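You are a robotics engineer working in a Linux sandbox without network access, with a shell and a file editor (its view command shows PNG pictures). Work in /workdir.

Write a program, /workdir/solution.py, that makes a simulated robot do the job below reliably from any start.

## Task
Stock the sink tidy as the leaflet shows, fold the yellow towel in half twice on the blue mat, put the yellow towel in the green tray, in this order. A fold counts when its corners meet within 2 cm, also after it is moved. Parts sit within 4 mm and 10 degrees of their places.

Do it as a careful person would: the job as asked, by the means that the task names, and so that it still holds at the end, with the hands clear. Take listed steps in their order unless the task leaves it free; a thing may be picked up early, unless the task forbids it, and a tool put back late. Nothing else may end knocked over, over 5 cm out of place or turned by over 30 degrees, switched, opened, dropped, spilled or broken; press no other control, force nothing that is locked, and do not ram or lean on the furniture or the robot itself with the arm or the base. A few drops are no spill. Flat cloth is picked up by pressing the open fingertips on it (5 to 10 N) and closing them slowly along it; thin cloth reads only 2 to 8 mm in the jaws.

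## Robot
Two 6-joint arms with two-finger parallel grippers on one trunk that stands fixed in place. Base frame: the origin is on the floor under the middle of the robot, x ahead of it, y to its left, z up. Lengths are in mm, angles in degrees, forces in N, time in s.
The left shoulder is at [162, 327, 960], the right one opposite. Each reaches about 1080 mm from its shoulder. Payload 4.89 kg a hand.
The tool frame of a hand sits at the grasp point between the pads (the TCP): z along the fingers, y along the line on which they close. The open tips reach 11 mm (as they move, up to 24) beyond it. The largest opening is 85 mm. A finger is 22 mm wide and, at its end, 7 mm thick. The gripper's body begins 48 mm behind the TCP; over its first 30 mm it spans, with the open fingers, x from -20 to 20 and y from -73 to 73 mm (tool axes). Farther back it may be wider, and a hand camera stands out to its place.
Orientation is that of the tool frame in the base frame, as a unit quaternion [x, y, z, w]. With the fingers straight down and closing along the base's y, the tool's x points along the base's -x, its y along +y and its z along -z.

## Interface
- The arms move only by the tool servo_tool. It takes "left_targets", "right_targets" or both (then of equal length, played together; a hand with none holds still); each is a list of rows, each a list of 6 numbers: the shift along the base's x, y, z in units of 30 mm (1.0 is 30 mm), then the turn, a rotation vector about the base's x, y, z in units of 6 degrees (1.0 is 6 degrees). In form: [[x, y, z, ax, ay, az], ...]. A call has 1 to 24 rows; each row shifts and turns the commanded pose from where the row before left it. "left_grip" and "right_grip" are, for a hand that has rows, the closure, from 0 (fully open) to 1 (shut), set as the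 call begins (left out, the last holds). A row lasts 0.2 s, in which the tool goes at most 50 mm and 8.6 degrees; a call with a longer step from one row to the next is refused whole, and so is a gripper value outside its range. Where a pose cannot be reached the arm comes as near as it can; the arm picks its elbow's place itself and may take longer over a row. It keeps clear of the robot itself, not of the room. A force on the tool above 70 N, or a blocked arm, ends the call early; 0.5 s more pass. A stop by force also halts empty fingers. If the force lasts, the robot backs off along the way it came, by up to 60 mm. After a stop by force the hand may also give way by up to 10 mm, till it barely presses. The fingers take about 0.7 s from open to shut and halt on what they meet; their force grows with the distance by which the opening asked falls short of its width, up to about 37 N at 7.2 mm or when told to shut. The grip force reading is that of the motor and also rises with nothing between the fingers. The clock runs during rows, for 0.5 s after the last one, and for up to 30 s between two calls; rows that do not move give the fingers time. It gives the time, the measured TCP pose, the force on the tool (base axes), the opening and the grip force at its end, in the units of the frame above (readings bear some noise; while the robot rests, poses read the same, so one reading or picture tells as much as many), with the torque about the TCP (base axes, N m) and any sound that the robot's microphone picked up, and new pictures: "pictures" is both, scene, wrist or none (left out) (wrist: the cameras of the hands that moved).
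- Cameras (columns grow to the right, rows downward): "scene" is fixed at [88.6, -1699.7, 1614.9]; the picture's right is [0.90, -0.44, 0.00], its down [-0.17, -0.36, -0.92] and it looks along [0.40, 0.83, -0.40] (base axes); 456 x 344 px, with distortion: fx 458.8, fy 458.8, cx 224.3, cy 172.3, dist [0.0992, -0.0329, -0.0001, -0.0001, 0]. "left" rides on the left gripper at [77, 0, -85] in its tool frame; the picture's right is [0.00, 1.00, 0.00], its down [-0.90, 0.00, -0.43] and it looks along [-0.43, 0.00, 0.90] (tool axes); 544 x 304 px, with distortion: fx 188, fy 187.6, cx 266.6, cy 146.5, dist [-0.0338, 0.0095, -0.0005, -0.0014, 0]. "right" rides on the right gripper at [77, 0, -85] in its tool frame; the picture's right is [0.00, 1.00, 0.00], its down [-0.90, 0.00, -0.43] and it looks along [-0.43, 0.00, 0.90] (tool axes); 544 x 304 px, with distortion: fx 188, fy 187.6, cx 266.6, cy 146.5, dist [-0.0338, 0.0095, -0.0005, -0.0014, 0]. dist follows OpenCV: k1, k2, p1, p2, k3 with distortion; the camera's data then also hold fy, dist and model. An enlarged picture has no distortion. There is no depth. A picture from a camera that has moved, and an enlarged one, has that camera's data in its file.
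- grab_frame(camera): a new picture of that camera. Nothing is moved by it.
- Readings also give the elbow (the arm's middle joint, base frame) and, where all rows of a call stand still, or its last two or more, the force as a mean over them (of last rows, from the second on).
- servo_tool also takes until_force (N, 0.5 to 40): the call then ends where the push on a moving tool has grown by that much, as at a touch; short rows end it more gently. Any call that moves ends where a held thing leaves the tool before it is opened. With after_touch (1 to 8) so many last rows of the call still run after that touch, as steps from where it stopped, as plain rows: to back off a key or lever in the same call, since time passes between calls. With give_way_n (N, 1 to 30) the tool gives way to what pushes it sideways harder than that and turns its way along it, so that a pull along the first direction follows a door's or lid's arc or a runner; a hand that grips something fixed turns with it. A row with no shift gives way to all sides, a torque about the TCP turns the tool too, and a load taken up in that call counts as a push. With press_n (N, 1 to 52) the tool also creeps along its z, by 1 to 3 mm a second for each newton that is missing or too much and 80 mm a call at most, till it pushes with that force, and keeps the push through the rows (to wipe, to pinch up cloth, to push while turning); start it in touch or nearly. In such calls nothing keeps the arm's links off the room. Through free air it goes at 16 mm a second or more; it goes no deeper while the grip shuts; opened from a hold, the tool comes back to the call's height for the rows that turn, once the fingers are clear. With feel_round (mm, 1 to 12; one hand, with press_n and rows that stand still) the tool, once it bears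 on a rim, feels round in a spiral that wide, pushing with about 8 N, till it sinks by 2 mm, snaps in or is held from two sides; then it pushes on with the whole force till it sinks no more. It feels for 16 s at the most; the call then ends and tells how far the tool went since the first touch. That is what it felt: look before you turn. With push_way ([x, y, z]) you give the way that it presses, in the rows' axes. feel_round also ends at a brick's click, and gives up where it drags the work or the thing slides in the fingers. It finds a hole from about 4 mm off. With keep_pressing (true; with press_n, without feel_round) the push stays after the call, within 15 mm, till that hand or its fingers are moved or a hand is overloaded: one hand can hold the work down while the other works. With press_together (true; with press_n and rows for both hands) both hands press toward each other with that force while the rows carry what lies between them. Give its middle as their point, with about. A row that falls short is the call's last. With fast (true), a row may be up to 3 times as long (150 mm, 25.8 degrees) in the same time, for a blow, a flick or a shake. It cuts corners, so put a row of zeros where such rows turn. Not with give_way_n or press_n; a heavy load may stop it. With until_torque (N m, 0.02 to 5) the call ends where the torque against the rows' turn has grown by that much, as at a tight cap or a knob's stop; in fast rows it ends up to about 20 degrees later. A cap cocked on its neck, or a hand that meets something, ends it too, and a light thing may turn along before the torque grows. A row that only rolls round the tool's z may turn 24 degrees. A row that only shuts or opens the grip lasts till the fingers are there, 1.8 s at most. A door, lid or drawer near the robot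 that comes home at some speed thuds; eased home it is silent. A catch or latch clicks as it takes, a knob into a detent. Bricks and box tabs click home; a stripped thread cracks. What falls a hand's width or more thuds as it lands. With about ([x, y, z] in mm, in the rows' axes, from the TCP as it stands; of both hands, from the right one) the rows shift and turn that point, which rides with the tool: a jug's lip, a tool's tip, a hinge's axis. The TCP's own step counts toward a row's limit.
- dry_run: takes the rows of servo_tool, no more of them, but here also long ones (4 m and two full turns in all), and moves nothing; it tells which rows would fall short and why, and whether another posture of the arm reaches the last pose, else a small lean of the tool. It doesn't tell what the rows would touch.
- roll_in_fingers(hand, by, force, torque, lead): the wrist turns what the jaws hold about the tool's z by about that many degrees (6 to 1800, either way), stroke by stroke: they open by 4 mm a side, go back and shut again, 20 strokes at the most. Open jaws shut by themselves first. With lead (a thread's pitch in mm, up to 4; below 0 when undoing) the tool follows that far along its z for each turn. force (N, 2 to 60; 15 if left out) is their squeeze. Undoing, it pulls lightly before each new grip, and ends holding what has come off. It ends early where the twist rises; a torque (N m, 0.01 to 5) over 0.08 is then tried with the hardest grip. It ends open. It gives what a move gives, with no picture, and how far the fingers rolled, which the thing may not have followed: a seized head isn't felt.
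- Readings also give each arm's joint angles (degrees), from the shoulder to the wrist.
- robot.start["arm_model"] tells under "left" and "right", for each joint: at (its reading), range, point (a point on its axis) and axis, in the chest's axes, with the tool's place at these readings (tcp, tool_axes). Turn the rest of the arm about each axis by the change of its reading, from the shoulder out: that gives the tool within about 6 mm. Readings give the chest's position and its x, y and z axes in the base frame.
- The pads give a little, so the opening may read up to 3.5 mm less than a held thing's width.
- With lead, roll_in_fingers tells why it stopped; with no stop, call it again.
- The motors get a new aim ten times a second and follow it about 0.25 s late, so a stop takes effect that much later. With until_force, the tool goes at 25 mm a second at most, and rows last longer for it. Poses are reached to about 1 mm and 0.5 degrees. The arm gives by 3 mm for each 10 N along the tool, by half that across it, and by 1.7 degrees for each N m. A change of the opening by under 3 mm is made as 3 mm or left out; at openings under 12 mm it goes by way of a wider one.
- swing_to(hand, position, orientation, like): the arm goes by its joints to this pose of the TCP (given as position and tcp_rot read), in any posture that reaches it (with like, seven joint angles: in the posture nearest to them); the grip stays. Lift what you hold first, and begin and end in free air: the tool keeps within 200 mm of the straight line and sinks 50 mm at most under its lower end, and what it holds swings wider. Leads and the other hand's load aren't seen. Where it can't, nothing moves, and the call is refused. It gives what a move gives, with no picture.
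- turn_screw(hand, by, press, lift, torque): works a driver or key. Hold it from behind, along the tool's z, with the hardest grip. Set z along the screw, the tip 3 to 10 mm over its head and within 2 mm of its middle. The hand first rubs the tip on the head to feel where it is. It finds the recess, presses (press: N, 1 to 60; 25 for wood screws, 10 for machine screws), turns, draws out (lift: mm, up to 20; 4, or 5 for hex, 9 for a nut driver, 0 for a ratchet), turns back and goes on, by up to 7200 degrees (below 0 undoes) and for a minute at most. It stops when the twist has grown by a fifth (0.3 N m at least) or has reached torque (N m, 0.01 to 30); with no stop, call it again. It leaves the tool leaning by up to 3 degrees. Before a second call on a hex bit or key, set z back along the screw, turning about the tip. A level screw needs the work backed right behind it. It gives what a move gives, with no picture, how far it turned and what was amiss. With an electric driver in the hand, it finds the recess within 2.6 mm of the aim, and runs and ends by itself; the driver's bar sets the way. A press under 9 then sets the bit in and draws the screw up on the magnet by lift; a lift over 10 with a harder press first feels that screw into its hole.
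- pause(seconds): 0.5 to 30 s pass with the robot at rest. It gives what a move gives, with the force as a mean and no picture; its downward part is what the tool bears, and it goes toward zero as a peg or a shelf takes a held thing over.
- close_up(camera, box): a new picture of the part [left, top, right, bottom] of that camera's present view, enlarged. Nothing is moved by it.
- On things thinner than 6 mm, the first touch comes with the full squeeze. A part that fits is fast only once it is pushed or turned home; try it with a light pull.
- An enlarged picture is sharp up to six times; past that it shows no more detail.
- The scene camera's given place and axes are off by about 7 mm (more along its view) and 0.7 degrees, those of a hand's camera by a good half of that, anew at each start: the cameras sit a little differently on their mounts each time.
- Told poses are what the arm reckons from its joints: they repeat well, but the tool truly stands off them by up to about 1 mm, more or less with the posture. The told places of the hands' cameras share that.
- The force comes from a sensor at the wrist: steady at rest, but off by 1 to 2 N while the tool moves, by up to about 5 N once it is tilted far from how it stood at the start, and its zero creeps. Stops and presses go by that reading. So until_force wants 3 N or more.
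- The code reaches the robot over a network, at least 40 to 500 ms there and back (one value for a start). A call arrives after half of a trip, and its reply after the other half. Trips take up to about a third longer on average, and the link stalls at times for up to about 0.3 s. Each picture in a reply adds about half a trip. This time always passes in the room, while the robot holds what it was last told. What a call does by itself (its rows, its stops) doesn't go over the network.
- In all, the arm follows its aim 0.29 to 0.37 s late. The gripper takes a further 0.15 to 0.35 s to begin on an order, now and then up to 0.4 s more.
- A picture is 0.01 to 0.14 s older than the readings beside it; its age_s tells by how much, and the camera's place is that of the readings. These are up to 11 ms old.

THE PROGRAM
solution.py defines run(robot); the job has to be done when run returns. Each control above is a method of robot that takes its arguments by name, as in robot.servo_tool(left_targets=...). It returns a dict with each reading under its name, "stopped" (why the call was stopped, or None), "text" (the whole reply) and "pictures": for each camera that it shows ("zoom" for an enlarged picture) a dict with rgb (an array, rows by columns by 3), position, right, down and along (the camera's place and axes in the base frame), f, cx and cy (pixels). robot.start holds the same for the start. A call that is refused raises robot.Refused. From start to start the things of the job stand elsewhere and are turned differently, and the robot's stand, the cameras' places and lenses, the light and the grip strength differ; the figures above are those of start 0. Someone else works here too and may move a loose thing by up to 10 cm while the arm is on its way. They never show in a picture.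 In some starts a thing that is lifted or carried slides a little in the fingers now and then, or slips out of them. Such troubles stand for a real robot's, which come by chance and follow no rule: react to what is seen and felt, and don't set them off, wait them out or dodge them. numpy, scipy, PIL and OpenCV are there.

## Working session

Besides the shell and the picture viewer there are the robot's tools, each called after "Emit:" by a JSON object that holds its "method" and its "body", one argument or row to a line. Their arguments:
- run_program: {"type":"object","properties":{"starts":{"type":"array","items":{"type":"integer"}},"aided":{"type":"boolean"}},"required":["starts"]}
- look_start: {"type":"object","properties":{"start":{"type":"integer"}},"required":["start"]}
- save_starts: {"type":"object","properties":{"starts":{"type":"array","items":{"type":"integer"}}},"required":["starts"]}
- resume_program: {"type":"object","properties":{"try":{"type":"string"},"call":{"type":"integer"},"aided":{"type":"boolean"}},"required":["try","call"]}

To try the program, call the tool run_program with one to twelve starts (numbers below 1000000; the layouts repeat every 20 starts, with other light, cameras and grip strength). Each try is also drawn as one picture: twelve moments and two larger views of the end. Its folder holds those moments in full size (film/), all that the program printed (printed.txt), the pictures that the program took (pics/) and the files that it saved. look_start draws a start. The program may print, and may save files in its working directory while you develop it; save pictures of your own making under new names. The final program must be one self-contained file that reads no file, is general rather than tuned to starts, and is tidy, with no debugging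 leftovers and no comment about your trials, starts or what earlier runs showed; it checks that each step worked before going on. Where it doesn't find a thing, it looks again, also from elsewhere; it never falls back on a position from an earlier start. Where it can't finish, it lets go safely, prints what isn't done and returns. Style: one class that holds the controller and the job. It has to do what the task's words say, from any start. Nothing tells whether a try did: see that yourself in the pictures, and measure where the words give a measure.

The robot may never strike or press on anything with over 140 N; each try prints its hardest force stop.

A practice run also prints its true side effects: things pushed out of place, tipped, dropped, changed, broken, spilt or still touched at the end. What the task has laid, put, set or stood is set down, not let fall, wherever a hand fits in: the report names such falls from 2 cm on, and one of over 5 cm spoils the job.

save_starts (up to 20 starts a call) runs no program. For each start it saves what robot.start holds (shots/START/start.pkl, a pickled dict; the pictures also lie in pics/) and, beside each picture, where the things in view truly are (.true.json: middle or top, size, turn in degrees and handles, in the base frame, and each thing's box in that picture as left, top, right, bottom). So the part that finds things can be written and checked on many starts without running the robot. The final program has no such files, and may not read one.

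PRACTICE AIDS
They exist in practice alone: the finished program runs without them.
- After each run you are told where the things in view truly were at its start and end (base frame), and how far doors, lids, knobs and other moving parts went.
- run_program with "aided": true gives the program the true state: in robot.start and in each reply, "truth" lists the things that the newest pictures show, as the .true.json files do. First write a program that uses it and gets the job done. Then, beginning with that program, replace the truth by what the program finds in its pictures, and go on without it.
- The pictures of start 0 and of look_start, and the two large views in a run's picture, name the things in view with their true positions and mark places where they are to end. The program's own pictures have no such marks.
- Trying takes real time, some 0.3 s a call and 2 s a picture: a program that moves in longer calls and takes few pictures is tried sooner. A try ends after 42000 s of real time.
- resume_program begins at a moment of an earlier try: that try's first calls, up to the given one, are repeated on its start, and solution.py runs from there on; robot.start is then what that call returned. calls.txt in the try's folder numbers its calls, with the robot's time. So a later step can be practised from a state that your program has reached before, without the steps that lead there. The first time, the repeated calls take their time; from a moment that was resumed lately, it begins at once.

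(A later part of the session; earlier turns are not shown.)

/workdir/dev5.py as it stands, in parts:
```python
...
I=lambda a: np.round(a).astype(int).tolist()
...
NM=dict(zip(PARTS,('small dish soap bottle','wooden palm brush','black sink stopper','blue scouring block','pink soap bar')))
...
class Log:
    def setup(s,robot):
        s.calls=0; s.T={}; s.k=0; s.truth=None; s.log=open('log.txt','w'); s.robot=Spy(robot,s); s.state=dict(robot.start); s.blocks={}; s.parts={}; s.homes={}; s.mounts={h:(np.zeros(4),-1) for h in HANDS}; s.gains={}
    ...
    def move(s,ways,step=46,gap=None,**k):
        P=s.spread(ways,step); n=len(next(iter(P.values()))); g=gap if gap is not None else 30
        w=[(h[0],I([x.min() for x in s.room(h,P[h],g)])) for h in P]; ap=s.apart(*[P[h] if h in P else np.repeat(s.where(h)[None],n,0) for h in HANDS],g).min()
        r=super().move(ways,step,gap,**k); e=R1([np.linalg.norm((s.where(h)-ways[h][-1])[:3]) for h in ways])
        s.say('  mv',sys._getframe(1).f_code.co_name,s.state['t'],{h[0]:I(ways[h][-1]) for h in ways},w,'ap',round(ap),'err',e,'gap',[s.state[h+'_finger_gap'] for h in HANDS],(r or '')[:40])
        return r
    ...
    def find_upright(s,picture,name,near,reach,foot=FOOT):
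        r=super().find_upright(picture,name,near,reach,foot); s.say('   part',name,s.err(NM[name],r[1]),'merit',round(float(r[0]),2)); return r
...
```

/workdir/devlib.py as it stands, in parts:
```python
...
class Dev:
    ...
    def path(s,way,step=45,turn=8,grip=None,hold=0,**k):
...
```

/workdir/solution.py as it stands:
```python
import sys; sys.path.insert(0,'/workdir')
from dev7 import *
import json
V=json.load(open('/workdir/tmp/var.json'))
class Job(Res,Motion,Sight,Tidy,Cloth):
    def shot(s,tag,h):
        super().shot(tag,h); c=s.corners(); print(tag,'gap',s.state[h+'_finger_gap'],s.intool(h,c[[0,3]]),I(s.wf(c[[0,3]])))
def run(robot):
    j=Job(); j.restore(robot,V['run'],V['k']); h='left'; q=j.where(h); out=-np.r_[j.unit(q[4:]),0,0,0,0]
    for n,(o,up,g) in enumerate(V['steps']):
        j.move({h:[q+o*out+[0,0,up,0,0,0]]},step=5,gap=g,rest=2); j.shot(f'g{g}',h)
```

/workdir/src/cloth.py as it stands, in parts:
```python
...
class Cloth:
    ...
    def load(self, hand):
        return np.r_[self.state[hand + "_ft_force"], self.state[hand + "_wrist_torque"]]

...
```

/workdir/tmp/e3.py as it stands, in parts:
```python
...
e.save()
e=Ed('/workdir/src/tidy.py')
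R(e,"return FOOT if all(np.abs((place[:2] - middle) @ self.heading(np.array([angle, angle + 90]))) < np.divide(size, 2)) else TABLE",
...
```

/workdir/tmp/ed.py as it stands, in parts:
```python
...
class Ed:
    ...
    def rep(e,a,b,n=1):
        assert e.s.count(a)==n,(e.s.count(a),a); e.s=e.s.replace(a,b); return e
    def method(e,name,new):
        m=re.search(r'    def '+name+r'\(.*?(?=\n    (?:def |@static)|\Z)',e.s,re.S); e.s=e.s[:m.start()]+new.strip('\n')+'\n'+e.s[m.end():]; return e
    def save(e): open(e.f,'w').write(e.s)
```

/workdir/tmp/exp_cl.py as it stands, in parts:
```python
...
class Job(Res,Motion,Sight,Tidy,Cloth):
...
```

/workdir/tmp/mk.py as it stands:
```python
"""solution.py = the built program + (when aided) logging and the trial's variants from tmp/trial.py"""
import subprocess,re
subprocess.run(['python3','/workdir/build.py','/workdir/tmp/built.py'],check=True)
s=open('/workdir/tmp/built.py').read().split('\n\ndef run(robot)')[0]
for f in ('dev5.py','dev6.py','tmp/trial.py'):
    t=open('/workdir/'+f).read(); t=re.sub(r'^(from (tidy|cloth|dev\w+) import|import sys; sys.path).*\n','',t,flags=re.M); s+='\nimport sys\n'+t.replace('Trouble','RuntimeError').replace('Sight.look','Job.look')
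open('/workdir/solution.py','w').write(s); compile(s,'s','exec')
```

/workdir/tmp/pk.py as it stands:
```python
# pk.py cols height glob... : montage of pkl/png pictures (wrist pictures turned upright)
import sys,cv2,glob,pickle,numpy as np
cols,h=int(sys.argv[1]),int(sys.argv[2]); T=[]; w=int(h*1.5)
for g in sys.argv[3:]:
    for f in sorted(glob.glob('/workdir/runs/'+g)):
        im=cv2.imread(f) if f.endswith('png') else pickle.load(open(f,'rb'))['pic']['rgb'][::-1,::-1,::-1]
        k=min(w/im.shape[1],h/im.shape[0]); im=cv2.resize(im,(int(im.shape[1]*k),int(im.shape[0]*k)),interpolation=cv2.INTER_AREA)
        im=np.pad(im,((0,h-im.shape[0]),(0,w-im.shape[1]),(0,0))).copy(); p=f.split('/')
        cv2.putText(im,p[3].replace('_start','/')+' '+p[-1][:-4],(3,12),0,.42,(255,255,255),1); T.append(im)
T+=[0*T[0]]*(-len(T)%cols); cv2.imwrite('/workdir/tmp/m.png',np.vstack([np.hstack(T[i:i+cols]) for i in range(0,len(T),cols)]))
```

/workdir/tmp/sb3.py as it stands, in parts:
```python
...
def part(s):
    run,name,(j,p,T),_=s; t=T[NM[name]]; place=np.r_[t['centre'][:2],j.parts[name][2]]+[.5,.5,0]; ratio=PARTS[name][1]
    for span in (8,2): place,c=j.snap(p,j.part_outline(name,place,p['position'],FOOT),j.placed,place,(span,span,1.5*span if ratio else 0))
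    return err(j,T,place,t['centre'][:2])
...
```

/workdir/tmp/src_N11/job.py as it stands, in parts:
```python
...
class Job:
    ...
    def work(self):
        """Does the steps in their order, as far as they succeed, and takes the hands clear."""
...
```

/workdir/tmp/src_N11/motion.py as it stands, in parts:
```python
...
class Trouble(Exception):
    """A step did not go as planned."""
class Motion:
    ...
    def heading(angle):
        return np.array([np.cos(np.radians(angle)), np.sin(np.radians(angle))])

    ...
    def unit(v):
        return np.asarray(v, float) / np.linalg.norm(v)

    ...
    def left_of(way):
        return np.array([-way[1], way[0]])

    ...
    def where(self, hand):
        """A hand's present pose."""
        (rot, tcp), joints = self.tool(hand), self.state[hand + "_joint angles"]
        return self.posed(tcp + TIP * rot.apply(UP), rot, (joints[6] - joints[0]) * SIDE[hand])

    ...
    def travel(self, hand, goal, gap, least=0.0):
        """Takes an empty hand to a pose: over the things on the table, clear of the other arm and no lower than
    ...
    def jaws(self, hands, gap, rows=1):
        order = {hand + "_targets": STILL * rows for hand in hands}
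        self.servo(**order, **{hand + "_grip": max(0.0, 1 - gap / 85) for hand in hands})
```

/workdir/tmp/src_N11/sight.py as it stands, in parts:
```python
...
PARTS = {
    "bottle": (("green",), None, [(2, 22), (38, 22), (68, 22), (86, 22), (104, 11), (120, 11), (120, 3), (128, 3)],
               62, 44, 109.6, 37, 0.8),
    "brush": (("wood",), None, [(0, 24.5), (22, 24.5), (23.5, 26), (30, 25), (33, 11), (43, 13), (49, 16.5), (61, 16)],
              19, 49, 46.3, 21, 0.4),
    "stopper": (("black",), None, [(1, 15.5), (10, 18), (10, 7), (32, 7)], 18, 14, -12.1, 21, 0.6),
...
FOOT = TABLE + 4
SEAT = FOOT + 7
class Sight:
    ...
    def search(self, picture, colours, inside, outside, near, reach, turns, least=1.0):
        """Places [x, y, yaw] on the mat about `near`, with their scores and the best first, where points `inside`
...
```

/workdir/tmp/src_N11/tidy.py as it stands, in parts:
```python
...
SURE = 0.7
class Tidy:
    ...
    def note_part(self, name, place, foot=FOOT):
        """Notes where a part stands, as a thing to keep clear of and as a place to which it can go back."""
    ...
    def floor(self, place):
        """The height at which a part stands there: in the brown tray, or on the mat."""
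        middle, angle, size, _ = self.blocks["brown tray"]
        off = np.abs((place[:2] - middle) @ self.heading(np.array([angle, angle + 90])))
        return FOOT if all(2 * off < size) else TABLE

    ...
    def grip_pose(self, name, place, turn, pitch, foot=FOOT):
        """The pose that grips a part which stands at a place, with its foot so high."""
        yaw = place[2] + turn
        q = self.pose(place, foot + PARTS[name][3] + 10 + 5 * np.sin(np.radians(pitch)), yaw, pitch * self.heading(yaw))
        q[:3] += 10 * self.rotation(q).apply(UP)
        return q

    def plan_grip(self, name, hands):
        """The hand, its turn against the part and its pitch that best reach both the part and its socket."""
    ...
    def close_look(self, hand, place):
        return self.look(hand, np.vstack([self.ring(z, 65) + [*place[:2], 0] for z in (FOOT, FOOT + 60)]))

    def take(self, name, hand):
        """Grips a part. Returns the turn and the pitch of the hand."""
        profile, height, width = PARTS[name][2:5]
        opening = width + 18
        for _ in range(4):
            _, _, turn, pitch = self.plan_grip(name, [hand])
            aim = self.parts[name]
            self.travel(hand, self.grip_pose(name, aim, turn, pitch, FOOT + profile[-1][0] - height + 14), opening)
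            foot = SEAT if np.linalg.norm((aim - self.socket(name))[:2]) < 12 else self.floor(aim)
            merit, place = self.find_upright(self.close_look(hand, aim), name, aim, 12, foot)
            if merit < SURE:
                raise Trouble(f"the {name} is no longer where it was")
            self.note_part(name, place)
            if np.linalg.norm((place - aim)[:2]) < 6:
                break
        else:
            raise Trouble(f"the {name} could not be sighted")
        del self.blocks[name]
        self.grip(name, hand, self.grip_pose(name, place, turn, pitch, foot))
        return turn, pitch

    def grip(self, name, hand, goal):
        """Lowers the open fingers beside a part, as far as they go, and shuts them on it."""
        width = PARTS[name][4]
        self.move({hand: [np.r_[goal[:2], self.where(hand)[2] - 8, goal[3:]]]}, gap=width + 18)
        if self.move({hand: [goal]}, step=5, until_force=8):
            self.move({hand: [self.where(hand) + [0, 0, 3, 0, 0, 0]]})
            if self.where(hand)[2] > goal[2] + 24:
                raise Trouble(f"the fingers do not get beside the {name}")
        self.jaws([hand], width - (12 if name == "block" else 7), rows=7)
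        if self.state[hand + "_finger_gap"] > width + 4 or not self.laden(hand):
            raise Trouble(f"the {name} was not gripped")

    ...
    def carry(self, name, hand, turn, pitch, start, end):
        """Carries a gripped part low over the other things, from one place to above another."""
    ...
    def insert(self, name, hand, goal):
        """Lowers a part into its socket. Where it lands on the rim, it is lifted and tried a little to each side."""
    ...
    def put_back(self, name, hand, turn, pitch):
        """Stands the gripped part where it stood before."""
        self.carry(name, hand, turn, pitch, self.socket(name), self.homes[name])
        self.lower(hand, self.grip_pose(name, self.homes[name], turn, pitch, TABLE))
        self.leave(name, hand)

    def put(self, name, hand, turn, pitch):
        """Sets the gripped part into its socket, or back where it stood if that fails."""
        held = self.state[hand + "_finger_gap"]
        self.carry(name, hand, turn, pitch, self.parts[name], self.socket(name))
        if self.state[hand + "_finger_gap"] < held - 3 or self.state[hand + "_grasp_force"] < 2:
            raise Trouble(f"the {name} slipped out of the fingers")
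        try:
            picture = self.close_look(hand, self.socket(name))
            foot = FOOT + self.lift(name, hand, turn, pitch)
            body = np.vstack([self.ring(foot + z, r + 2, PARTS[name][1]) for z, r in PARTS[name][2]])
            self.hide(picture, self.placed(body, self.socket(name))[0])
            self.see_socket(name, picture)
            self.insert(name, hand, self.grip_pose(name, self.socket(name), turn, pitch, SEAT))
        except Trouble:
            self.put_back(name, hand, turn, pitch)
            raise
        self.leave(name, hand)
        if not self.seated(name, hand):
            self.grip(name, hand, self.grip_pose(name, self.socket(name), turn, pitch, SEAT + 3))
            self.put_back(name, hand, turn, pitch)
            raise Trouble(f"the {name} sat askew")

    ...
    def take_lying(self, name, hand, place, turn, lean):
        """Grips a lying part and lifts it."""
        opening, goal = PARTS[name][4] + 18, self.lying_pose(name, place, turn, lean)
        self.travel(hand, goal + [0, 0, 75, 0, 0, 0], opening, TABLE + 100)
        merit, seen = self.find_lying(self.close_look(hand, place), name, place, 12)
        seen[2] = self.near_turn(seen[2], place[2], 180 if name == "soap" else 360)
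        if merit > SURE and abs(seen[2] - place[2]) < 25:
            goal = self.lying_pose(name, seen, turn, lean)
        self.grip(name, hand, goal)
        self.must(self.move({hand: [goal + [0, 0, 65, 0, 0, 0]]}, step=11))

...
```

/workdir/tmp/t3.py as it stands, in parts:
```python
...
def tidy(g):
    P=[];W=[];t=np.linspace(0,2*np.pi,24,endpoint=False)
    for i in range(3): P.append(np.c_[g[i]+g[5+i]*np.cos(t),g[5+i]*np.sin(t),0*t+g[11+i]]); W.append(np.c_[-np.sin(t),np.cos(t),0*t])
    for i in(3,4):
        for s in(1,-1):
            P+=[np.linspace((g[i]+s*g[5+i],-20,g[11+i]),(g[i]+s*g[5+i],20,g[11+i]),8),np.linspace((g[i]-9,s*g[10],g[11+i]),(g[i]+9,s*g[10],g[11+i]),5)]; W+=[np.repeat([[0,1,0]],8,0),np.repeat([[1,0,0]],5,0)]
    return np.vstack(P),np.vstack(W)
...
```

```bash
cd /workdir; cat tmp/trial.py; python3 - <<'E'
import sys; sys.path.insert(0,'tmp')
from ed import Ed
e=Ed('src/tidy.py')
e.method('take','''    def take(self, name, hand):
        """Grips a part. Returns the turn and the pitch of the hand."""
        profile, height, width, _, rim = PARTS[name][2:7]
        opening = width + 18
        for _ in range(4):
            _, _, turn, pitch = self.plan_grip(name, [hand])
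            aim = self.parts[name]
            off = np.linalg.norm((aim - self.socket(name))[:2])
            above = FOOT + profile[-1][0] - height + 14 + rim * (off < 40)
            self.travel(hand, self.grip_pose(name, aim, turn, pitch, above), opening)
            foot = SEAT if off < 12 else self.floor(aim)
            merit, place = self.find_upright(self.close_look(hand, aim), name, aim, 12, foot)
            if merit < SURE:
                if off < 40:
                    self.take_down(name, hand, turn, pitch)
                raise Trouble(f"the {name} was not seen standing in its place")
            self.note_part(name, place)
            if np.linalg.norm((place - aim)[:2]) < 6:
                break
        else:
            raise Trouble(f"the {name} could not be sighted")
        self.grip(name, hand, self.grip_pose(name, place, turn, pitch, foot), opening)
        return turn, pitch

    def take_down(self, name, hand, turn, pitch):
        """Takes a part that has fallen on its socket's rim back to where it stood. As it may lean, the jaws centre it
        from wide open."""
        socket = self.socket(name)
        place = socket + [*(9 * self.unit((self.homes[name] - socket)[:2])), 0]
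        self.grip(name, hand, self.grip_pose(name, place, turn, pitch, FOOT + PARTS[name][6] - 4), 85)
        self.put_back(name, hand, turn, pitch)
''')
e.rep('''    def grip(self, name, hand, goal):''','''    def grip(self, name, hand, goal, opening):''',1)
e.rep('''        width = PARTS[name][4]
        self.move({hand: [np.r_[goal[:2], self.where(hand)[2] - 8, goal[3:]]]}, gap=width + 18)''','''        width = PARTS[name][4]
        self.blocks.pop(name, None)
        self.move({hand: [np.r_[goal[:2], self.where(hand)[2] - 8, goal[3:]]]}, gap=opening)''',1)
e.rep("self.grip(name, hand, self.grip_pose(name, self.socket(name), turn, pitch, SEAT + 3))","self.grip(name, hand, self.grip_pose(name, self.socket(name), turn, pitch, SEAT + 3), PARTS[name][4] + 18)",1)
e.rep("        self.grip(name, hand, goal)\n","        self.grip(name, hand, goal, opening)\n",1)
e.save()
E
python3 tmp/wrap.py src/*.py; grep -n "def grip\b\|def grip(" dev5.py dev6.py; grep -n "self.grip(" src/*.py
```

```text
class Dev(CLog,Job):
    def __init__(s,robot):
        Job.__init__(s,robot); s.setup(robot); s.v=0; s.say('VARIANT',s.v)
    def stock_tidy(s):
        try: super().stock_tidy()
        except Exception as e:
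            s.say('FAIL',repr(e)[:80],traceback.format_exc()[-900:]); print('FAIL',repr(e)[:90]); s.park('left')
    def fold_towel(s):
        try: super().fold_towel()
        except Exception as e: s.say('FAIL',repr(e)[:80],traceback.format_exc()[-900:]); raise
    def land(s,poses,way,inset,lofty=None):
        super().land(poses,way,inset,lofty)
        if lofty: s.peek('landed',s.where(lofty)[:3]-[0,0,100],130)
def run(robot):
    (Dev if 'truth' in robot.start else Job)(robot).work()
        return {hand: (self.pose((x, y + half * SIDE[hand]), TABLE + height, yaws[hand], (lean, 0)), AHEAD)
                for hand in HANDS}
src/tidy.py:121:        self.grip(name, hand, self.grip_pose(name, place, turn, pitch, foot), opening)
src/tidy.py:129:        self.grip(name, hand, self.grip_pose(name, place, turn, pitch, FOOT + PARTS[name][6] - 4), 85)
src/tidy.py:211:            self.grip(name, hand, self.grip_pose(name, self.socket(name), turn, pitch, SEAT + 3), PARTS[name][4] + 18)
src/tidy.py:237:        self.grip(name, hand, goal, opening)
```

```bash
cd /workdir; cp tmp/trial.py tmp/trial_full.py; cat > tmp/trial.py <<'E'
class Dev(CLog,Job):
    def __init__(s,robot):
        Job.__init__(s,robot); s.setup(robot); s.dropped=set(); s.v=int(abs(robot.start['left_position'][0]*10+robot.start['pictures']['scene']['position'][0]*10))
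        s.rng=np.random.default_rng(s.v)
    def put(s,name,hand,turn,pitch):
        if name not in s.dropped and name!='bottle':
            s.dropped.add(name); off=s.rng.uniform(6,30); k=s.socket(name); end=k+[*(off*s.unit((s.homes[name]-k)[:2])),0]
            s.carry(name,hand,turn,pitch,s.parts[name],end); s.jaws([hand],PARTS[name][4]+18); print('DROP',name,round(off)); raise RuntimeError('dropped')
        super().put(name,hand,turn,pitch)
    def overview(s,hand,names,fallen=None):
        r=super().overview(hand,names,fallen)
        if fallen:
            t=s.T[NM[fallen]]; a=s.heading(s.tidy[2]); d=np.array(t['centre'][:2])-s.socket(fallen)[:2]
            print('  true',I([d@a,d@s.left_of(a)]),'tilt',t.get('tilt'),t.get('foot_top_z'),'lying' if r is not None else ('seen',I([(s.parts[fallen]-s.socket(fallen))[:2]@w for w in (a,s.left_of(a))])))
        return r
    def take_down(s,*a):
        print('  take_down'); super().take_down(*a)
    def fold_towel(s): pass
    def put_in_tray(s): pass
def run(robot):
    (Dev if 'truth' in robot.start else Job)(robot).work()
E
python3 tmp/mk.py
```

```text
(no output)
```

Emit:
{"method": "run_program", "body": {
  "starts": [500,501,502,503,504,507,508,509],
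  "aided": true
}}

```text
start 500: the program ran to its end; ended at 550 s after 289 calls; force stops 0; side effects: none; picture: runs/082_start500/film.png
truly, at the start (base frame, mm): white sink tidy middle [868.0, 111.0, 762.0], turned -85.0 degrees; small dish soap bottle middle [986.0, 213.0, 808.0], turned -85.0 degrees; wooden palm brush middle [908.0, 207.0, 775.0], turned 95.0 degrees; black sink stopper middle [835.0, 200.0, 760.0], turned 95.0 degrees; blue scouring block middle [773.0, 195.0, 765.0], turned -85.0 degrees; pink soap bar middle [718.0, 190.0, 764.0], turned -85.0 degrees; yellow towel middle [837.0, -177.0, 760.0], its own corners [[784.0, -105.0, 743.0], [948.0, -94.0, 742.0], [913.0, -183.0, 767.0], [742.0, -261.0, 741.0]], 25% lying open; linen tray top [835.0, -457.0, 744.0], turned -68.0 degrees; green tray middle [835.0, -457.0, 754.0], turned -68.0 degrees
truly, at the end (base frame, mm): white sink tidy middle [870.0, 109.0, 762.0], turned -85.0 degrees; small dish soap bottle middle [980.0, 119.0, 815.0], turned -84.0 degrees; wooden palm brush middle [901.0, 111.0, 796.0], turned 94.0 degrees; black sink stopper middle [858.0, 105.0, 770.0], turned -15.0 degrees; blue scouring block middle [806.0, 103.0, 772.0], turned -84.0 degrees; pink soap bar middle [755.0, 98.0, 771.0], turned -85.0 degrees; yellow towel middle [837.0, -177.0, 760.0], its own corners [[784.0, -105.0, 743.0], [948.0, -94.0, 742.0], [913.0, -183.0, 767.0], [742.0, -261.0, 741.0]], 25% lying open; linen tray top [835.0, -457.0, 744.0], turned -68.0 degrees
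truly, parts that move: brown pizza box lid flap turns from 90 (shut) to 0 (open) degrees: 0 at the start, 0 to 0 on the way, 0 at the end; brown pizza box left lid wing turns from 90 (shut) to 0 (open) degrees: 0 at the start, 0 to 0 on the way, 0 at the end; brown pizza box lid turns from 90 (shut) to 0 (open) degrees: 0 at the start, 0 to 0 on the way, 0 at the end; brown pizza box right lid wing turns from 90 (shut) to 0 (open) degrees: 0 at the start, 0 to 0 on the way, 0 at the end
DROP brush 27
Trying again: dropped.
  true [1, 29] tilt 0 [765.0, 827.0] ('seen', [13, 26])
DROP stopper 22
Trying again: dropped.
  true [7, 74] tilt 118 [727.0, 787.0] lying
Trying again: the stopper was not gripped.
  true [-166, -137] tilt 118 [723.0, 783.0] ('seen', [-168, -131])
DROP block 21
Trying again: dropped.
  true [-16, 63] tilt 0 [744.0, 786.0] ('seen', [-15, 61])
Trying again: the block slipped out of the fingers.
  true [-16, 59] tilt 0 [744.0, 786.0] ('seen', [-15, 59])
Trying again: the block slipped out of the fingers.
  true [6, 2] tilt 28 [751.0, 803.0] ('seen', [20, -1])
Trying again: the block has slid in the fingers.
  true [-51, 63] tilt 0 [744.0, 786.0] ('seen', [-51, 62])
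Trying again: the block could not be sighted.
  true [-50, 63] tilt 0 [744.0, 786.0] ('seen', [-51, 62])
DROP soap 23
Trying again: dropped.
  true [-7, 23] tilt 0 [765.0, 805.0] ('seen', [-7, 20])
Trying again: the soap sat askew.
  true [-24, 94] tilt 90 [744.0, 768.0] lying
Trying again: the soap was not gripped.
  true [-14, 96] tilt 90 [744.0, 768.0] lying
The hands could not be taken clear (unsupported operand type(s) for +: 'NoneType' and 'float').

start 501: the program ran to its end; ended at 294 s after 132 calls; force stops 0; side effects: none; picture: runs/082_start501/film.png
truly, at the start (base frame, mm): white sink tidy middle [856.0, 110.0, 762.0], turned -91.0 degrees; small dish soap bottle middle [984.0, 200.0, 808.0], turned -91.0 degrees; wooden palm brush middle [906.0, 201.0, 775.0], turned 89.0 degrees; black sink stopper middle [832.0, 202.0, 760.0], turned 89.0 degrees; blue scouring block middle [770.0, 204.0, 765.0], turned -91.0 degrees; pink soap bar middle [715.0, 205.0, 764.0], turned -91.0 degrees; yellow towel middle [837.0, -177.0, 760.0], its own corners [[784.0, -105.0, 743.0], [948.0, -94.0, 742.0], [913.0, -183.0, 767.0], [742.0, -261.0, 741.0]], 25% lying open; linen tray top [806.0, -458.0, 744.0], turned -75.0 degrees; green tray middle [806.0, -458.0, 754.0], turned -75.0 degrees; small brown tray middle [856.0, 160.0, 746.0], turned -91.0 degrees
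truly, at the end (base frame, mm): white sink tidy middle [857.0, 109.0, 762.0], turned -91.0 degrees; small dish soap bottle middle [965.0, 107.0, 815.0], turned -92.0 degrees; wooden palm brush middle [884.0, 106.0, 796.0], turned 88.0 degrees; black sink stopper middle [848.0, 171.0, 763.0], turned -141.0 degrees; blue scouring block middle [771.0, 203.0, 765.0], turned -91.0 degrees; pink soap bar middle [716.0, 204.0, 764.0], turned -91.0 degrees; yellow towel middle [837.0, -177.0, 760.0], its own corners [[784.0, -105.0, 743.0], [948.0, -94.0, 742.0], [913.0, -183.0, 767.0], [742.0, -261.0, 741.0]], 25% lying open; linen tray top [806.0, -458.0, 744.0], turned -75.0 degrees; small brown tray middle [856.0, 159.0, 746.0], turned -91.0 degrees; sink tidy leaflet middle [1144.0, 77.0, 873.0], turned -91.0 degrees
DROP brush 17
Trying again: dropped.
  true [-1, 18] tilt 0 [765.0, 827.0] ('seen', [13, 15])
DROP stopper 24
Trying again: dropped.
  true [0, 62] tilt 118 [729.0, 785.0] lying
Trying again: the stopper was not gripped.
  true [-4, 62] tilt 118 [728.0, 786.0] lying
Trying again: the stopper was not gripped.
  true [-3, 62] tilt 118 [729.0, 785.0] lying
Trying again: the stopper was not gripped.
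  true [0, 63] tilt 118 [730.0, 784.0] lying
Trying again: the stopper was not gripped.
  true [2, 61] tilt 80 [739.0, 786.0] lying
Trying again: the fingers do not get beside the stopper.
Not done: stocking the sink tidy, folding the towel, putting the towel into the green tray (the stopper is not in the tidy).
The hands could not be taken clear (unsupported operand type(s) for +: 'NoneType' and 'float').

start 502: the program ran to its end; ended at 419 s after 181 calls; force stops 0; side effects: none; picture: runs/082_start502/film.png
truly, at the start (base frame, mm): white sink tidy middle [844.0, 131.0, 762.0], turned -101.0 degrees; small dish soap bottle middle [987.0, 197.0, 808.0], turned -101.0 degrees; wooden palm brush middle [910.0, 212.0, 775.0], turned 79.0 degrees; black sink stopper middle [837.0, 226.0, 760.0], turned 79.0 degrees; blue scouring block middle [776.0, 237.0, 765.0], turned -101.0 degrees; pink soap bar middle [722.0, 248.0, 764.0], turned -101.0 degrees; yellow towel middle [837.0, -178.0, 760.0], its own corners [[784.0, -105.0, 743.0], [948.0, -95.0, 742.0], [913.0, -183.0, 767.0], [741.0, -262.0, 741.0]], 25% lying open; linen tray top [798.0, -419.0, 744.0], turned -96.0 degrees; green tray middle [798.0, -419.0, 754.0], turned -96.0 degrees; small brown tray middle [853.0, 180.0, 746.0], turned -101.0 degrees
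truly, at the end (base frame, mm): white sink tidy middle [854.0, 128.0, 762.0], turned -101.0 degrees; small dish soap bottle middle [960.0, 107.0, 815.0], turned -99.0 degrees; wooden palm brush middle [883.0, 122.0, 796.0], turned 80.0 degrees; black sink stopper middle [843.0, 130.0, 773.0], turned 85.0 degrees; blue scouring block middle [791.0, 203.0, 768.0], turned -91.0 degrees; pink soap bar middle [723.0, 247.0, 764.0], turned -101.0 degrees; yellow towel middle [837.0, -178.0, 760.0], its own corners [[784.0, -105.0, 743.0], [948.0, -95.0, 742.0], [913.0, -183.0, 767.0], [741.0, -262.0, 741.0]], 25% lying open; linen tray top [798.0, -419.0, 744.0], turned -96.0 degrees; small brown tray middle [854.0, 180.0, 746.0], turned -101.0 degrees; sink tidy leaflet middle [1210.0, 89.0, 873.0], turned -89.0 degrees
DROP brush 14
Trying again: dropped.
  true [3, 10] tilt 9 [761.0, 832.0] lying
Trying again: the fingers do not get beside the brush.
  true [3, 10] tilt 10 [761.0, 832.0] lying
Trying again: the fingers do not get beside the brush.
  true [3, 10] tilt 8 [761.0, 831.0] ('seen', [12, 6])
Trying again: the brush could not be sighted.
  true [3, 11] tilt 8 [761.0, 831.0] lying
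Trying again: the fingers do not get beside the brush.
  true [4, 15] tilt 0 [765.0, 827.0] ('seen', [15, 12])
DROP stopper 16
Trying again: dropped.
  true [-4, 16] tilt 0 [765.0, 797.0] ('seen', [0, 13])
DROP block 28
Trying again: dropped.
  true [-10, 61] tilt 90 [744.0, 792.0] lying
Trying again: the block was not gripped.
  true [-15, 60] tilt 90 [744.0, 792.0] ('seen', [195, -5])
Trying again: the block was not seen standing in its place.
  true [-15, 60] tilt 90 [744.0, 792.0] lying
Trying again: the block was not gripped.
  true [-18, 62] tilt 90 [744.0, 792.0] lying
Trying again: the block was not gripped.
  true [-14, 61] tilt 90 [744.0, 792.0] lying
Trying again: the block was not gripped.
Not done: stocking the sink tidy, folding the towel, putting the towel into the green tray (the block is not in the tidy).
The hands could not be taken clear (unsupported operand type(s) for +: 'NoneType' and 'float').

start 503: the program ran to its end; ended at 590 s after 315 calls; force stops 0; side effects: none; picture: runs/082_start503/film.png
truly, at the start (base frame, mm): white sink tidy middle [442.0, -69.0, 762.0], turned 0.0 degrees; small dish soap bottle middle [350.0, 58.0, 808.0], turned 0.0 degrees; wooden palm brush middle [350.0, -20.0, 775.0], turned 180.0 degrees; black sink stopper middle [350.0, -94.0, 760.0], turned 180.0 degrees; blue scouring block middle [350.0, -156.0, 765.0], turned 0.0 degrees; pink soap bar middle [350.0, -211.0, 764.0], turned 0.0 degrees; yellow towel middle [728.0, -13.0, 760.0], its own corners [[655.0, -66.0, 743.0], [645.0, 98.0, 742.0], [733.0, 63.0, 767.0], [812.0, -109.0, 741.0]], 25% lying open; blue mat top [715.0, 10.0, 740.0], turned 0.0 degrees; linen tray top [1021.0, 18.0, 744.0], turned 26.0 degrees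; sink tidy leaflet middle [452.0, 335.0, 873.0], turned 8.0 degrees; small brown tray middle [392.0, -70.0, 746.0], turned 0.0 degrees
truly, at the end (base frame, mm): white sink tidy middle [439.0, -69.0, 762.0], turned -1.0 degrees; small dish soap bottle middle [442.0, 40.0, 815.0], turned -2.0 degrees; wooden palm brush middle [441.0, -24.0, 782.0], turned 179.0 degrees; black sink stopper middle [448.0, -84.0, 770.0], turned 90.0 degrees; blue scouring block middle [438.0, -133.0, 772.0], turned 178.0 degrees; pink soap bar middle [437.0, -185.0, 771.0], turned -1.0 degrees; yellow towel middle [728.0, -13.0, 760.0], its own corners [[655.0, -66.0, 743.0], [645.0, 98.0, 742.0], [733.0, 63.0, 767.0], [812.0, -109.0, 741.0]], 25% lying open; blue mat top [715.0, 10.0, 740.0], turned 0.0 degrees; linen tray top [1021.0, 18.0, 744.0], turned 26.0 degrees; sink tidy leaflet middle [452.0, 335.0, 873.0], turned 8.0 degrees
DROP brush 22
Trying again: dropped.
  true [3, 29] tilt 0 [765.0, 827.0] ('seen', [16, 25])
Trying again: the brush could not be sighted.
  true [4, 29] tilt 0 [765.0, 827.0] ('seen', [15, 26])
Trying again: the brush sat askew.
  true [-11, 92] tilt 0 [744.0, 806.0] ('seen', [-13, 92])
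DROP stopper 26
Trying again: dropped.
  true [-1, 61] tilt 118 [731.0, 783.0] lying
DROP block 17
Trying again: dropped.
  true [-2, 19] tilt 0 [765.0, 807.0] ('seen', [-2, 17])
Trying again: the block slipped out of the fingers.
  true [-45, -1] tilt 132 [752.0, 804.0] lying
DROP soap 26
Trying again: dropped.
  true [-5, 26] tilt 0 [765.0, 805.0] ('seen', [-7, 24])
Trying again: the soap sat askew.
  true [-23, 85] tilt 90 [744.0, 768.0] lying
Trying again: the soap was not seen standing in its place.
  true [-15, -88] tilt 0 [740.0, 780.0] ('seen', [-17, -88])
The hands could not be taken clear (unsupported operand type(s) for +: 'NoneType' and 'float').

start 504: the program ran to its end; ended at 434 s after 194 calls; force stops 0; side effects: none; picture: runs/082_start504/film.png
truly, at the start (base frame, mm): white sink tidy middle [815.0, 54.0, 762.0], turned -89.0 degrees; small dish soap bottle middle [940.0, 148.0, 808.0], turned -89.0 degrees; wooden palm brush middle [862.0, 147.0, 775.0], turned 91.0 degrees; black sink stopper middle [788.0, 146.0, 760.0], turned 91.0 degrees; blue scouring block middle [726.0, 145.0, 765.0], turned -89.0 degrees; pink soap bar middle [671.0, 144.0, 764.0], turned -89.0 degrees; yellow towel middle [837.0, -227.0, 760.0], its own corners [[784.0, -155.0, 743.0], [948.0, -144.0, 742.0], [913.0, -233.0, 767.0], [742.0, -311.0, 741.0]], 25% lying open; blue mat top [860.0, -215.0, 740.0], turned -90.0 degrees; linen tray top [854.0, -522.0, 744.0], turned -90.0 degrees; green tray middle [854.0, -522.0, 754.0], turned -90.0 degrees
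truly, at the end (base frame, mm): white sink tidy middle [814.0, 54.0, 762.0], turned -89.0 degrees; small dish soap bottle middle [923.0, 55.0, 815.0], turned -90.0 degrees; wooden palm brush middle [860.0, 55.0, 782.0], turned -9.0 degrees; black sink stopper middle [800.0, 55.0, 767.0], turned 89.0 degrees; blue scouring block middle [780.0, 120.0, 768.0], turned -82.0 degrees; pink soap bar middle [671.0, 144.0, 764.0], turned -89.0 degrees; yellow towel middle [837.0, -227.0, 760.0], its own corners [[784.0, -155.0, 743.0], [948.0, -144.0, 742.0], [913.0, -233.0, 767.0], [742.0, -311.0, 741.0]], 25% lying open; linen tray top [854.0, -522.0, 744.0], turned -90.0 degrees; small brown tray middle [813.0, 104.0, 746.0], turned -89.0 degrees; brown pizza box left lid wing middle [958.0, 49.0, 471.0], turned to 0.0 degrees (shut 90.0, open 0.0); brown pizza box left back ear middle [949.0, -76.0, 471.0], turned to 0.0 degrees (shut 90.0, open 0.0); sink tidy leaflet middle [1184.0, 43.0, 873.0], turned -91.0 degrees; brown pizza box lid flap middle [1070.0, 163.0, 471.0], turned to 0.0 degrees (shut 90.0, open 0.0); brown pizza box lid middle [1070.0, 46.0, 471.0], turned to 0.0 degrees (shut 90.0, open 0.0)
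truly, parts that move: brown pizza box left lid wing turns from 90 (shut) to 0 (open) degrees: 0 at the start, 0 to 0 on the way, 0 at the end; brown pizza box lid flap turns from 90 (shut) to 0 (open) degrees: 0 at the start, 0 to 0 on the way, 0 at the end; brown pizza box lid turns from 90 (shut) to 0 (open) degrees: 0 at the start, 0 to 0 on the way, 0 at the end; brown pizza box left back ear turns from 90 (shut) to 0 (open) degrees: 0 at the start, 0 to 0 on the way, 0 at the end; brown pizza box back wall turns from 90 (shut) to 0 (open) degrees: -0 at the start, -0 to -0 on the way, -0 at the end; brown pizza box right lid wing turns from 90 (shut) to 0 (open) degrees: 0 at the start, 0 to 0 on the way, 0 at the end
DROP brush 29
Trying again: dropped.
  true [20, 113] tilt 106 [728.0, 806.0] lying
Trying again: the brush was not seen standing in its place.
  true [-218, -115] tilt 0 [740.0, 802.0] ('seen', [-214, -114])
DROP stopper 20
Trying again: dropped.
  true [-5, 21] tilt 0 [765.0, 797.0] ('seen', [2, 18])
DROP block 30
Trying again: dropped.
  true [-8, 67] tilt 90 [744.0, 792.0] lying
Trying again: the block was not gripped.
  true [0, 67] tilt 90 [744.0, 792.0] lying
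Trying again: the block was not gripped.
  true [-1, 66] tilt 90 [744.0, 792.0] lying
Trying again: the block was not gripped.
  true [6, 68] tilt 90 [744.0, 792.0] lying
Trying again: the block was not gripped.
  true [18, 68] tilt 90 [744.0, 792.0] lying
Trying again: the block was not gripped.
Not done: stocking the sink tidy, folding the towel, putting the towel into the green tray (the block is not in the tidy).
The hands could not be taken clear (unsupported operand type(s) for +: 'NoneType' and 'float').

start 507: the program ran to its end; ended at 304 s after 173 calls; force stops 0; side effects: none; picture: runs/082_start507/film.png
truly, at the start (base frame, mm): white sink tidy middle [795.0, 109.0, 762.0], turned -93.0 degrees; small dish soap bottle middle [927.0, 195.0, 808.0], turned -93.0 degrees; wooden palm brush middle [849.0, 199.0, 775.0], turned 87.0 degrees; black sink stopper middle [775.0, 203.0, 760.0], turned 87.0 degrees; blue scouring block middle [713.0, 206.0, 765.0], turned -93.0 degrees; pink soap bar middle [658.0, 209.0, 764.0], turned -93.0 degrees; yellow towel middle [837.0, -177.0, 760.0], its own corners [[784.0, -105.0, 743.0], [948.0, -94.0, 742.0], [913.0, -183.0, 767.0], [742.0, -261.0, 741.0]], 25% lying open; blue mat top [860.0, -165.0, 740.0], turned -90.0 degrees; linen tray top [922.0, -434.0, 744.0], turned -69.0 degrees; small brown tray middle [797.0, 159.0, 746.0], turned -93.0 degrees
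truly, at the end (base frame, mm): white sink tidy middle [796.0, 102.0, 762.0], turned -93.0 degrees; small dish soap bottle middle [906.0, 95.0, 815.0], turned -93.0 degrees; wooden palm brush middle [843.0, 99.0, 782.0], turned 82.0 degrees; black sink stopper middle [817.0, 198.0, 757.0], turned 27.0 degrees; blue scouring block middle [713.0, 205.0, 765.0], turned -93.0 degrees; pink soap bar middle [659.0, 208.0, 764.0], turned -93.0 degrees; yellow towel middle [837.0, -177.0, 760.0], its own corners [[784.0, -105.0, 743.0], [948.0, -94.0, 742.0], [913.0, -183.0, 767.0], [742.0, -261.0, 741.0]], 25% lying open; linen tray top [922.0, -434.0, 744.0], turned -69.0 degrees; small brown tray middle [797.0, 159.0, 746.0], turned -93.0 degrees; sink tidy leaflet middle [1164.0, 90.0, 873.0], turned -80.0 degrees
DROP brush 8
Trying again: dropped.
  true [0, -7] tilt 23 [750.0, 829.0] ('seen', [7, -16])
Trying again: the brush was not gripped.
  true [0, -1] tilt 0 [751.0, 813.0] ('seen', [4, -3])
Trying again: the stopper was not seen standing in its place.
  true [48, 68] tilt 0 [744.0, 776.0] ('seen', [46, 68])
DROP stopper 28
Trying again: dropped.
  true [30, 104] tilt 118 [729.0, 785.0] lying
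Trying again: the stopper was not gripped.
  true [31, 102] tilt 118 [728.0, 786.0] lying
Trying again: the stopper was not gripped.
  true [29, 97] tilt 118 [730.0, 784.0] ('seen', [26, 111])
Trying again: the stopper was not gripped.
  true [28, 97] tilt 118 [731.0, 783.0] ('seen', [26, 110])
Trying again: the stopper was not gripped.
Not done: stocking the sink tidy, folding the towel, putting the towel into the green tray (the stopper is not in the tidy).
The hands could not be taken clear (unsupported operand type(s) for +: 'NoneType' and 'float').

start 508: the program ran to its end; ended at 273 s after 139 calls; force stops 0; side effects: none; picture: runs/082_start508/film.png
truly, at the start (base frame, mm): white sink tidy middle [788.0, 99.0, 762.0], turned -90.0 degrees; small dish soap bottle middle [915.0, 190.0, 808.0], turned -90.0 degrees; wooden palm brush middle [837.0, 191.0, 775.0], turned 90.0 degrees; black sink stopper middle [763.0, 191.0, 760.0], turned 90.0 degrees; blue scouring block middle [701.0, 191.0, 765.0], turned -90.0 degrees; pink soap bar middle [646.0, 192.0, 764.0], turned -90.0 degrees; yellow towel middle [837.0, -177.0, 760.0], its own corners [[784.0, -105.0, 743.0], [948.0, -94.0, 742.0], [913.0, -183.0, 767.0], [742.0, -261.0, 741.0]], 25% lying open; linen tray top [801.0, -553.0, 744.0], turned -67.0 degrees; small brown tray middle [787.0, 149.0, 746.0], turned -90.0 degrees; green tray middle [801.0, -553.0, 754.0], turned -67.0 degrees
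truly, at the end (base frame, mm): white sink tidy middle [788.0, 99.0, 762.0], turned -90.0 degrees; small dish soap bottle middle [897.0, 98.0, 815.0], turned -90.0 degrees; wooden palm brush middle [835.0, 98.0, 782.0], turned 91.0 degrees; black sink stopper middle [774.0, 86.0, 770.0], turned 102.0 degrees; blue scouring block middle [701.0, 191.0, 765.0], turned -90.0 degrees; pink soap bar middle [646.0, 192.0, 764.0], turned -90.0 degrees; yellow towel middle [837.0, -177.0, 760.0], its own corners [[784.0, -105.0, 743.0], [948.0, -94.0, 742.0], [913.0, -183.0, 767.0], [742.0, -261.0, 741.0]], 25% lying open; linen tray top [801.0, -553.0, 744.0], turned -67.0 degrees; small brown tray middle [787.0, 149.0, 746.0], turned -90.0 degrees; brown pizza box left lid wing middle [958.0, 99.0, 471.0], turned to 0.0 degrees (shut 90.0, open 0.0); sink tidy leaflet middle [1184.0, 93.0, 873.0], turned -89.0 degrees; brown pizza box lid middle [1070.0, 96.0, 471.0], turned to 0.0 degrees (shut 90.0, open 0.0)
truly, parts that move: brown pizza box left lid wing turns from 90 (shut) to 0 (open) degrees: 0 at the start, 0 to 0 on the way, 0 at the end; brown pizza box lid flap turns from 90 (shut) to 0 (open) degrees: 0 at the start, 0 to 0 on the way, 0 at the end; brown pizza box lid turns from 90 (shut) to 0 (open) degrees: 0 at the start, 0 to 0 on the way, 0 at the end
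DROP brush 26
Trying again: dropped.
  true [3, 27] tilt 0 [765.0, 827.0] ('seen', [17, 25])
Trying again: the brush sat askew.
  true [-11, 93] tilt 0 [744.0, 806.0] ('seen', [-12, 93])
DROP stopper 11
Trying again: dropped.
  true [2, -13] tilt 75 [749.0, 792.0] lying
Trying again: the fingers do not get beside the stopper.
  true [1, -13] tilt 75 [749.0, 792.0] lying
Trying again: the fingers do not get beside the stopper.
  true [0, -13] tilt 75 [749.0, 792.0] lying
Trying again: the fingers do not get beside the stopper.
  true [1, -12] tilt 75 [749.0, 792.0] lying
Trying again: the fingers do not get beside the stopper.
  true [1, -12] tilt 75 [749.0, 792.0] lying
Trying again: the fingers do not get beside the stopper.
Not done: stocking the sink tidy, folding the towel, putting the towel into the green tray (the stopper is not in the tidy).
The hands could not be taken clear (unsupported operand type(s) for +: 'NoneType' and 'float').

start 509: the program ran to its end; ended at 407 s after 219 calls; force stops 0; side effects: none; picture: runs/082_start509/film.png
truly, at the start (base frame, mm): white sink tidy middle [825.0, 176.0, 762.0], turned -85.0 degrees; small dish soap bottle middle [942.0, 280.0, 808.0], turned -85.0 degrees; wooden palm brush middle [865.0, 272.0, 775.0], turned 95.0 degrees; black sink stopper middle [791.0, 265.0, 760.0], turned 95.0 degrees; blue scouring block middle [729.0, 259.0, 765.0], turned -85.0 degrees; pink soap bar middle [674.0, 254.0, 764.0], turned -85.0 degrees; yellow towel middle [837.0, -128.0, 760.0], its own corners [[784.0, -55.0, 743.0], [948.0, -45.0, 742.0], [913.0, -133.0, 767.0], [741.0, -212.0, 741.0]], 25% lying open; linen tray top [814.0, -485.0, 744.0], turned -88.0 degrees; small brown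 tray middle [819.0, 226.0, 746.0], turned -85.0 degrees
truly, at the end (base frame, mm): white sink tidy middle [823.0, 174.0, 762.0], turned -84.0 degrees; small dish soap bottle middle [932.0, 185.0, 815.0], turned -84.0 degrees; wooden palm brush middle [868.0, 178.0, 782.0], turned 97.0 degrees; black sink stopper middle [688.0, 28.0, 759.0], turned 53.0 degrees; blue scouring block middle [729.0, 259.0, 765.0], turned -85.0 degrees; pink soap bar middle [675.0, 254.0, 764.0], turned -85.0 degrees; yellow towel middle [837.0, -128.0, 760.0], its own corners [[784.0, -55.0, 743.0], [948.0, -45.0, 742.0], [913.0, -133.0, 767.0], [741.0, -212.0, 741.0]], 25% lying open; linen tray top [814.0, -485.0, 744.0], turned -88.0 degrees; small brown tray middle [819.0, 226.0, 746.0], turned -85.0 degrees; sink tidy leaflet middle [1124.0, 153.0, 873.0], turned -89.0 degrees
truly, parts that move: brown pizza box lid flap turns from 90 (shut) to 0 (open) degrees: 0 at the start, 0 to 0 on the way, 0 at the end; brown pizza box left side turns from 90 (shut) to 0 (open) degrees: 0 at the start, 0 to 0 on the way, 0 at the end
Trying again: the brush was not seen standing in its place.
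  true [78, 101] tilt 0 [744.0, 806.0] ('seen', [76, 98])
DROP brush 19
Trying again: dropped.
  true [12, 15] tilt 0 [765.0, 827.0] ('seen', [19, 11])
DROP stopper 27
Trying again: dropped.
  true [15, 67] tilt 118 [733.0, 781.0] lying
Trying again: the stopper was not gripped.
  true [15, 67] tilt 118 [732.0, 782.0] lying
Trying again: the stopper was not gripped.
  true [15, 67] tilt 118 [732.0, 782.0] lying
Trying again: the stopper was not gripped.
  true [15, 67] tilt 118 [731.0, 783.0] lying
Trying again: the stopper was not gripped.
  true [14, 68] tilt 118 [732.0, 782.0] lying
Trying again: the stopper does not go into its socket.
Not done: stocking the sink tidy, folding the towel, putting the towel into the green tray (the stopper is not in the tidy).
The hands could not be taken clear (unsupported operand type(s) for +: 'NoneType' and 'float').
```

```bash
cd /workdir; cat > tmp/slips.py <<'E'
import glob,pickle,re,sys,numpy as np
sys.path[:0]=['/workdir','/workdir/src']
from sight import PARTS
NM=dict(zip(PARTS,('small dish soap bottle','wooden palm brush','black sink stopper','blue scouring block','pink soap bar')))
n=0
for f in sorted(glob.glob('runs/*/printed.txt')):
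    d=f[:-12]
    if d.startswith('runs/082'): continue
    t=open(f).read(); n+=bool(glob.glob(d+'/*_putl.pkl') or glob.glob(d+'/*_putr.pkl'))
    m=re.search(r'the (\w+) (slipped out|has slid|sat askew)',t)
    if not m or m[1]=='towel': continue
    name=m[1]; P=sorted(glob.glob(d+'/*overview*.pkl')); out=[]
    for p in P[1:4]:
        D=pickle.load(open(p,'rb')); T={x['name']:x for x in D['truth'] or []}
        if NM[name] not in T or 'white sink tidy' not in T or D['me'].get('tidy') is None: continue
        a=np.radians(D['me']['tidy'][2]); a=np.array([np.cos(a),np.sin(a)]); x=T[NM[name]]; dd=np.array(x['centre'][:2])-T['white sink tidy']['centre'][:2]
        out.append((round(dd@a-PARTS[name][5]),round(dd@[-a[1],a[0]]),x.get('tilt'),x.get('foot_top_z',[0])[0]))
    print(d[5:],m[0],out,'FAILED' if 'not in the tidy' in t else '')
print(n,'runs with tidy')
E
python3 tmp/slips.py
```

```text
028_start146 the block slipped out [(-2, -1, 0, 751.0), (5, 0, 44, 751.0), (5, 0, 44, 751.0)] FAILED
036_start207 the brush slipped out [(-3, -5, 16, 748.0), (1, 1, 0, 751.0)] 
062_start303 the brush slipped out [(1, 1, 0, 751.0)] 
063_start338 the bottle slipped out [(33, 65, 90, 736.0), (33, 65, 90, 736.0), (33, 65, 90, 736.0)] FAILED
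064_start347 the brush sat askew [(3, 92, 0, 744.0), (-1, 91, 0, 744.0)] 
064_start351 the brush slipped out [(6, 69, 0, 744.0)] 
064_start358 the brush slipped out [(-1, -6, 16, 751.0), (0, 0, 0, 751.0), (0, 91, 0, 744.0)] 
065_start363 the block sat askew [(-20, 92, 0, 744.0)] 
065_start373 the bottle slipped out [(16, 62, 75, 740.0), (16, 62, 75, 740.0), (16, 62, 75, 740.0)] FAILED
066_start383 the bottle slipped out [(15, 47, 62, 742.0), (37, 41, 85, 737.0), (-207, -127, 0, 740.0)] 
066_start386 the brush slipped out [(-5, 83, 0, 744.0)] 
066_start388 the bottle slipped out [(38, 54, 87, 735.0)] 
066_start398 the brush slipped out [(10, 36, 78, 740.0), (0, 0, 0, 751.0)] 
067_start404 the soap sat askew [(-28, 92, 0, 744.0), (-1, 4, 0, 751.0), (10, 3, 90, 765.0)] FAILED
070_start421 the block slipped out [(-24, 93, 0, 744.0)] 
070_start431 the soap slipped out [(-24, 89, 0, 744.0)] 
075_start460 the soap slipped out [(-9, 77, 90, 744.0), (-77, -126, 0, 740.0), (-78, -124, 0, 740.0)] FAILED
075_start472 the block sat askew [(-23, 92, 0, 744.0), (-22, 92, 0, 744.0)] 
076_start487 the brush slipped out [(0, 9, 15, 759.0), (0, 10, 15, 759.0), (0, 10, 15, 759.0)] FAILED
142 runs with tidy
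```

```bash
cd /workdir; python3 tmp/pk.py 4 230 '082_start501/014*.pkl' '082_start501/015*.pkl' '082_start501/02[0-3]*.pkl' '082_start504/03[0-3]*.pkl' '082_start508/02[4-9]*.pkl'; ls runs/082_start501 | tr '\n' ' '
```

```text
001_calibratel.pkl 002_surveyl.pkl 003_calibrater.pkl 004_surveyr.pkl 005_surveyl.pkl 006_surveyr.pkl 007_calibratel.pkl 008_overviewl.pkl 009_takel.pkl 010_putl.pkl 011_seatedl.pkl 012_takel.pkl 013_calibratel.pkl 014_overviewl.pkl 015_takel.pkl 016_takel.pkl 017_putl.pkl 018_seatedl.pkl 019_takel.pkl 020_calibratel.pkl 021_overviewl.pkl 022_free_spotl.pkl 023_take_lyingl.pkl 024_calibratel.pkl 025_overviewl.pkl 026_free_spotl.pkl 027_take_lyingl.pkl 028_calibratel.pkl 029_overviewl.pkl 030_free_spotl.pkl 031_take_lyingl.pkl 032_calibratel.pkl 033_overviewl.pkl 034_free_spotl.pkl 035_take_lyingl.pkl 036_take_lyingl.pkl 037_calibratel.pkl 038_overviewl.pkl 039_free_spotl.pkl 040_take_lyingl.pkl 041_layoff.png calls.txt film film.png log.txt pics printed.txt solution.py 
```

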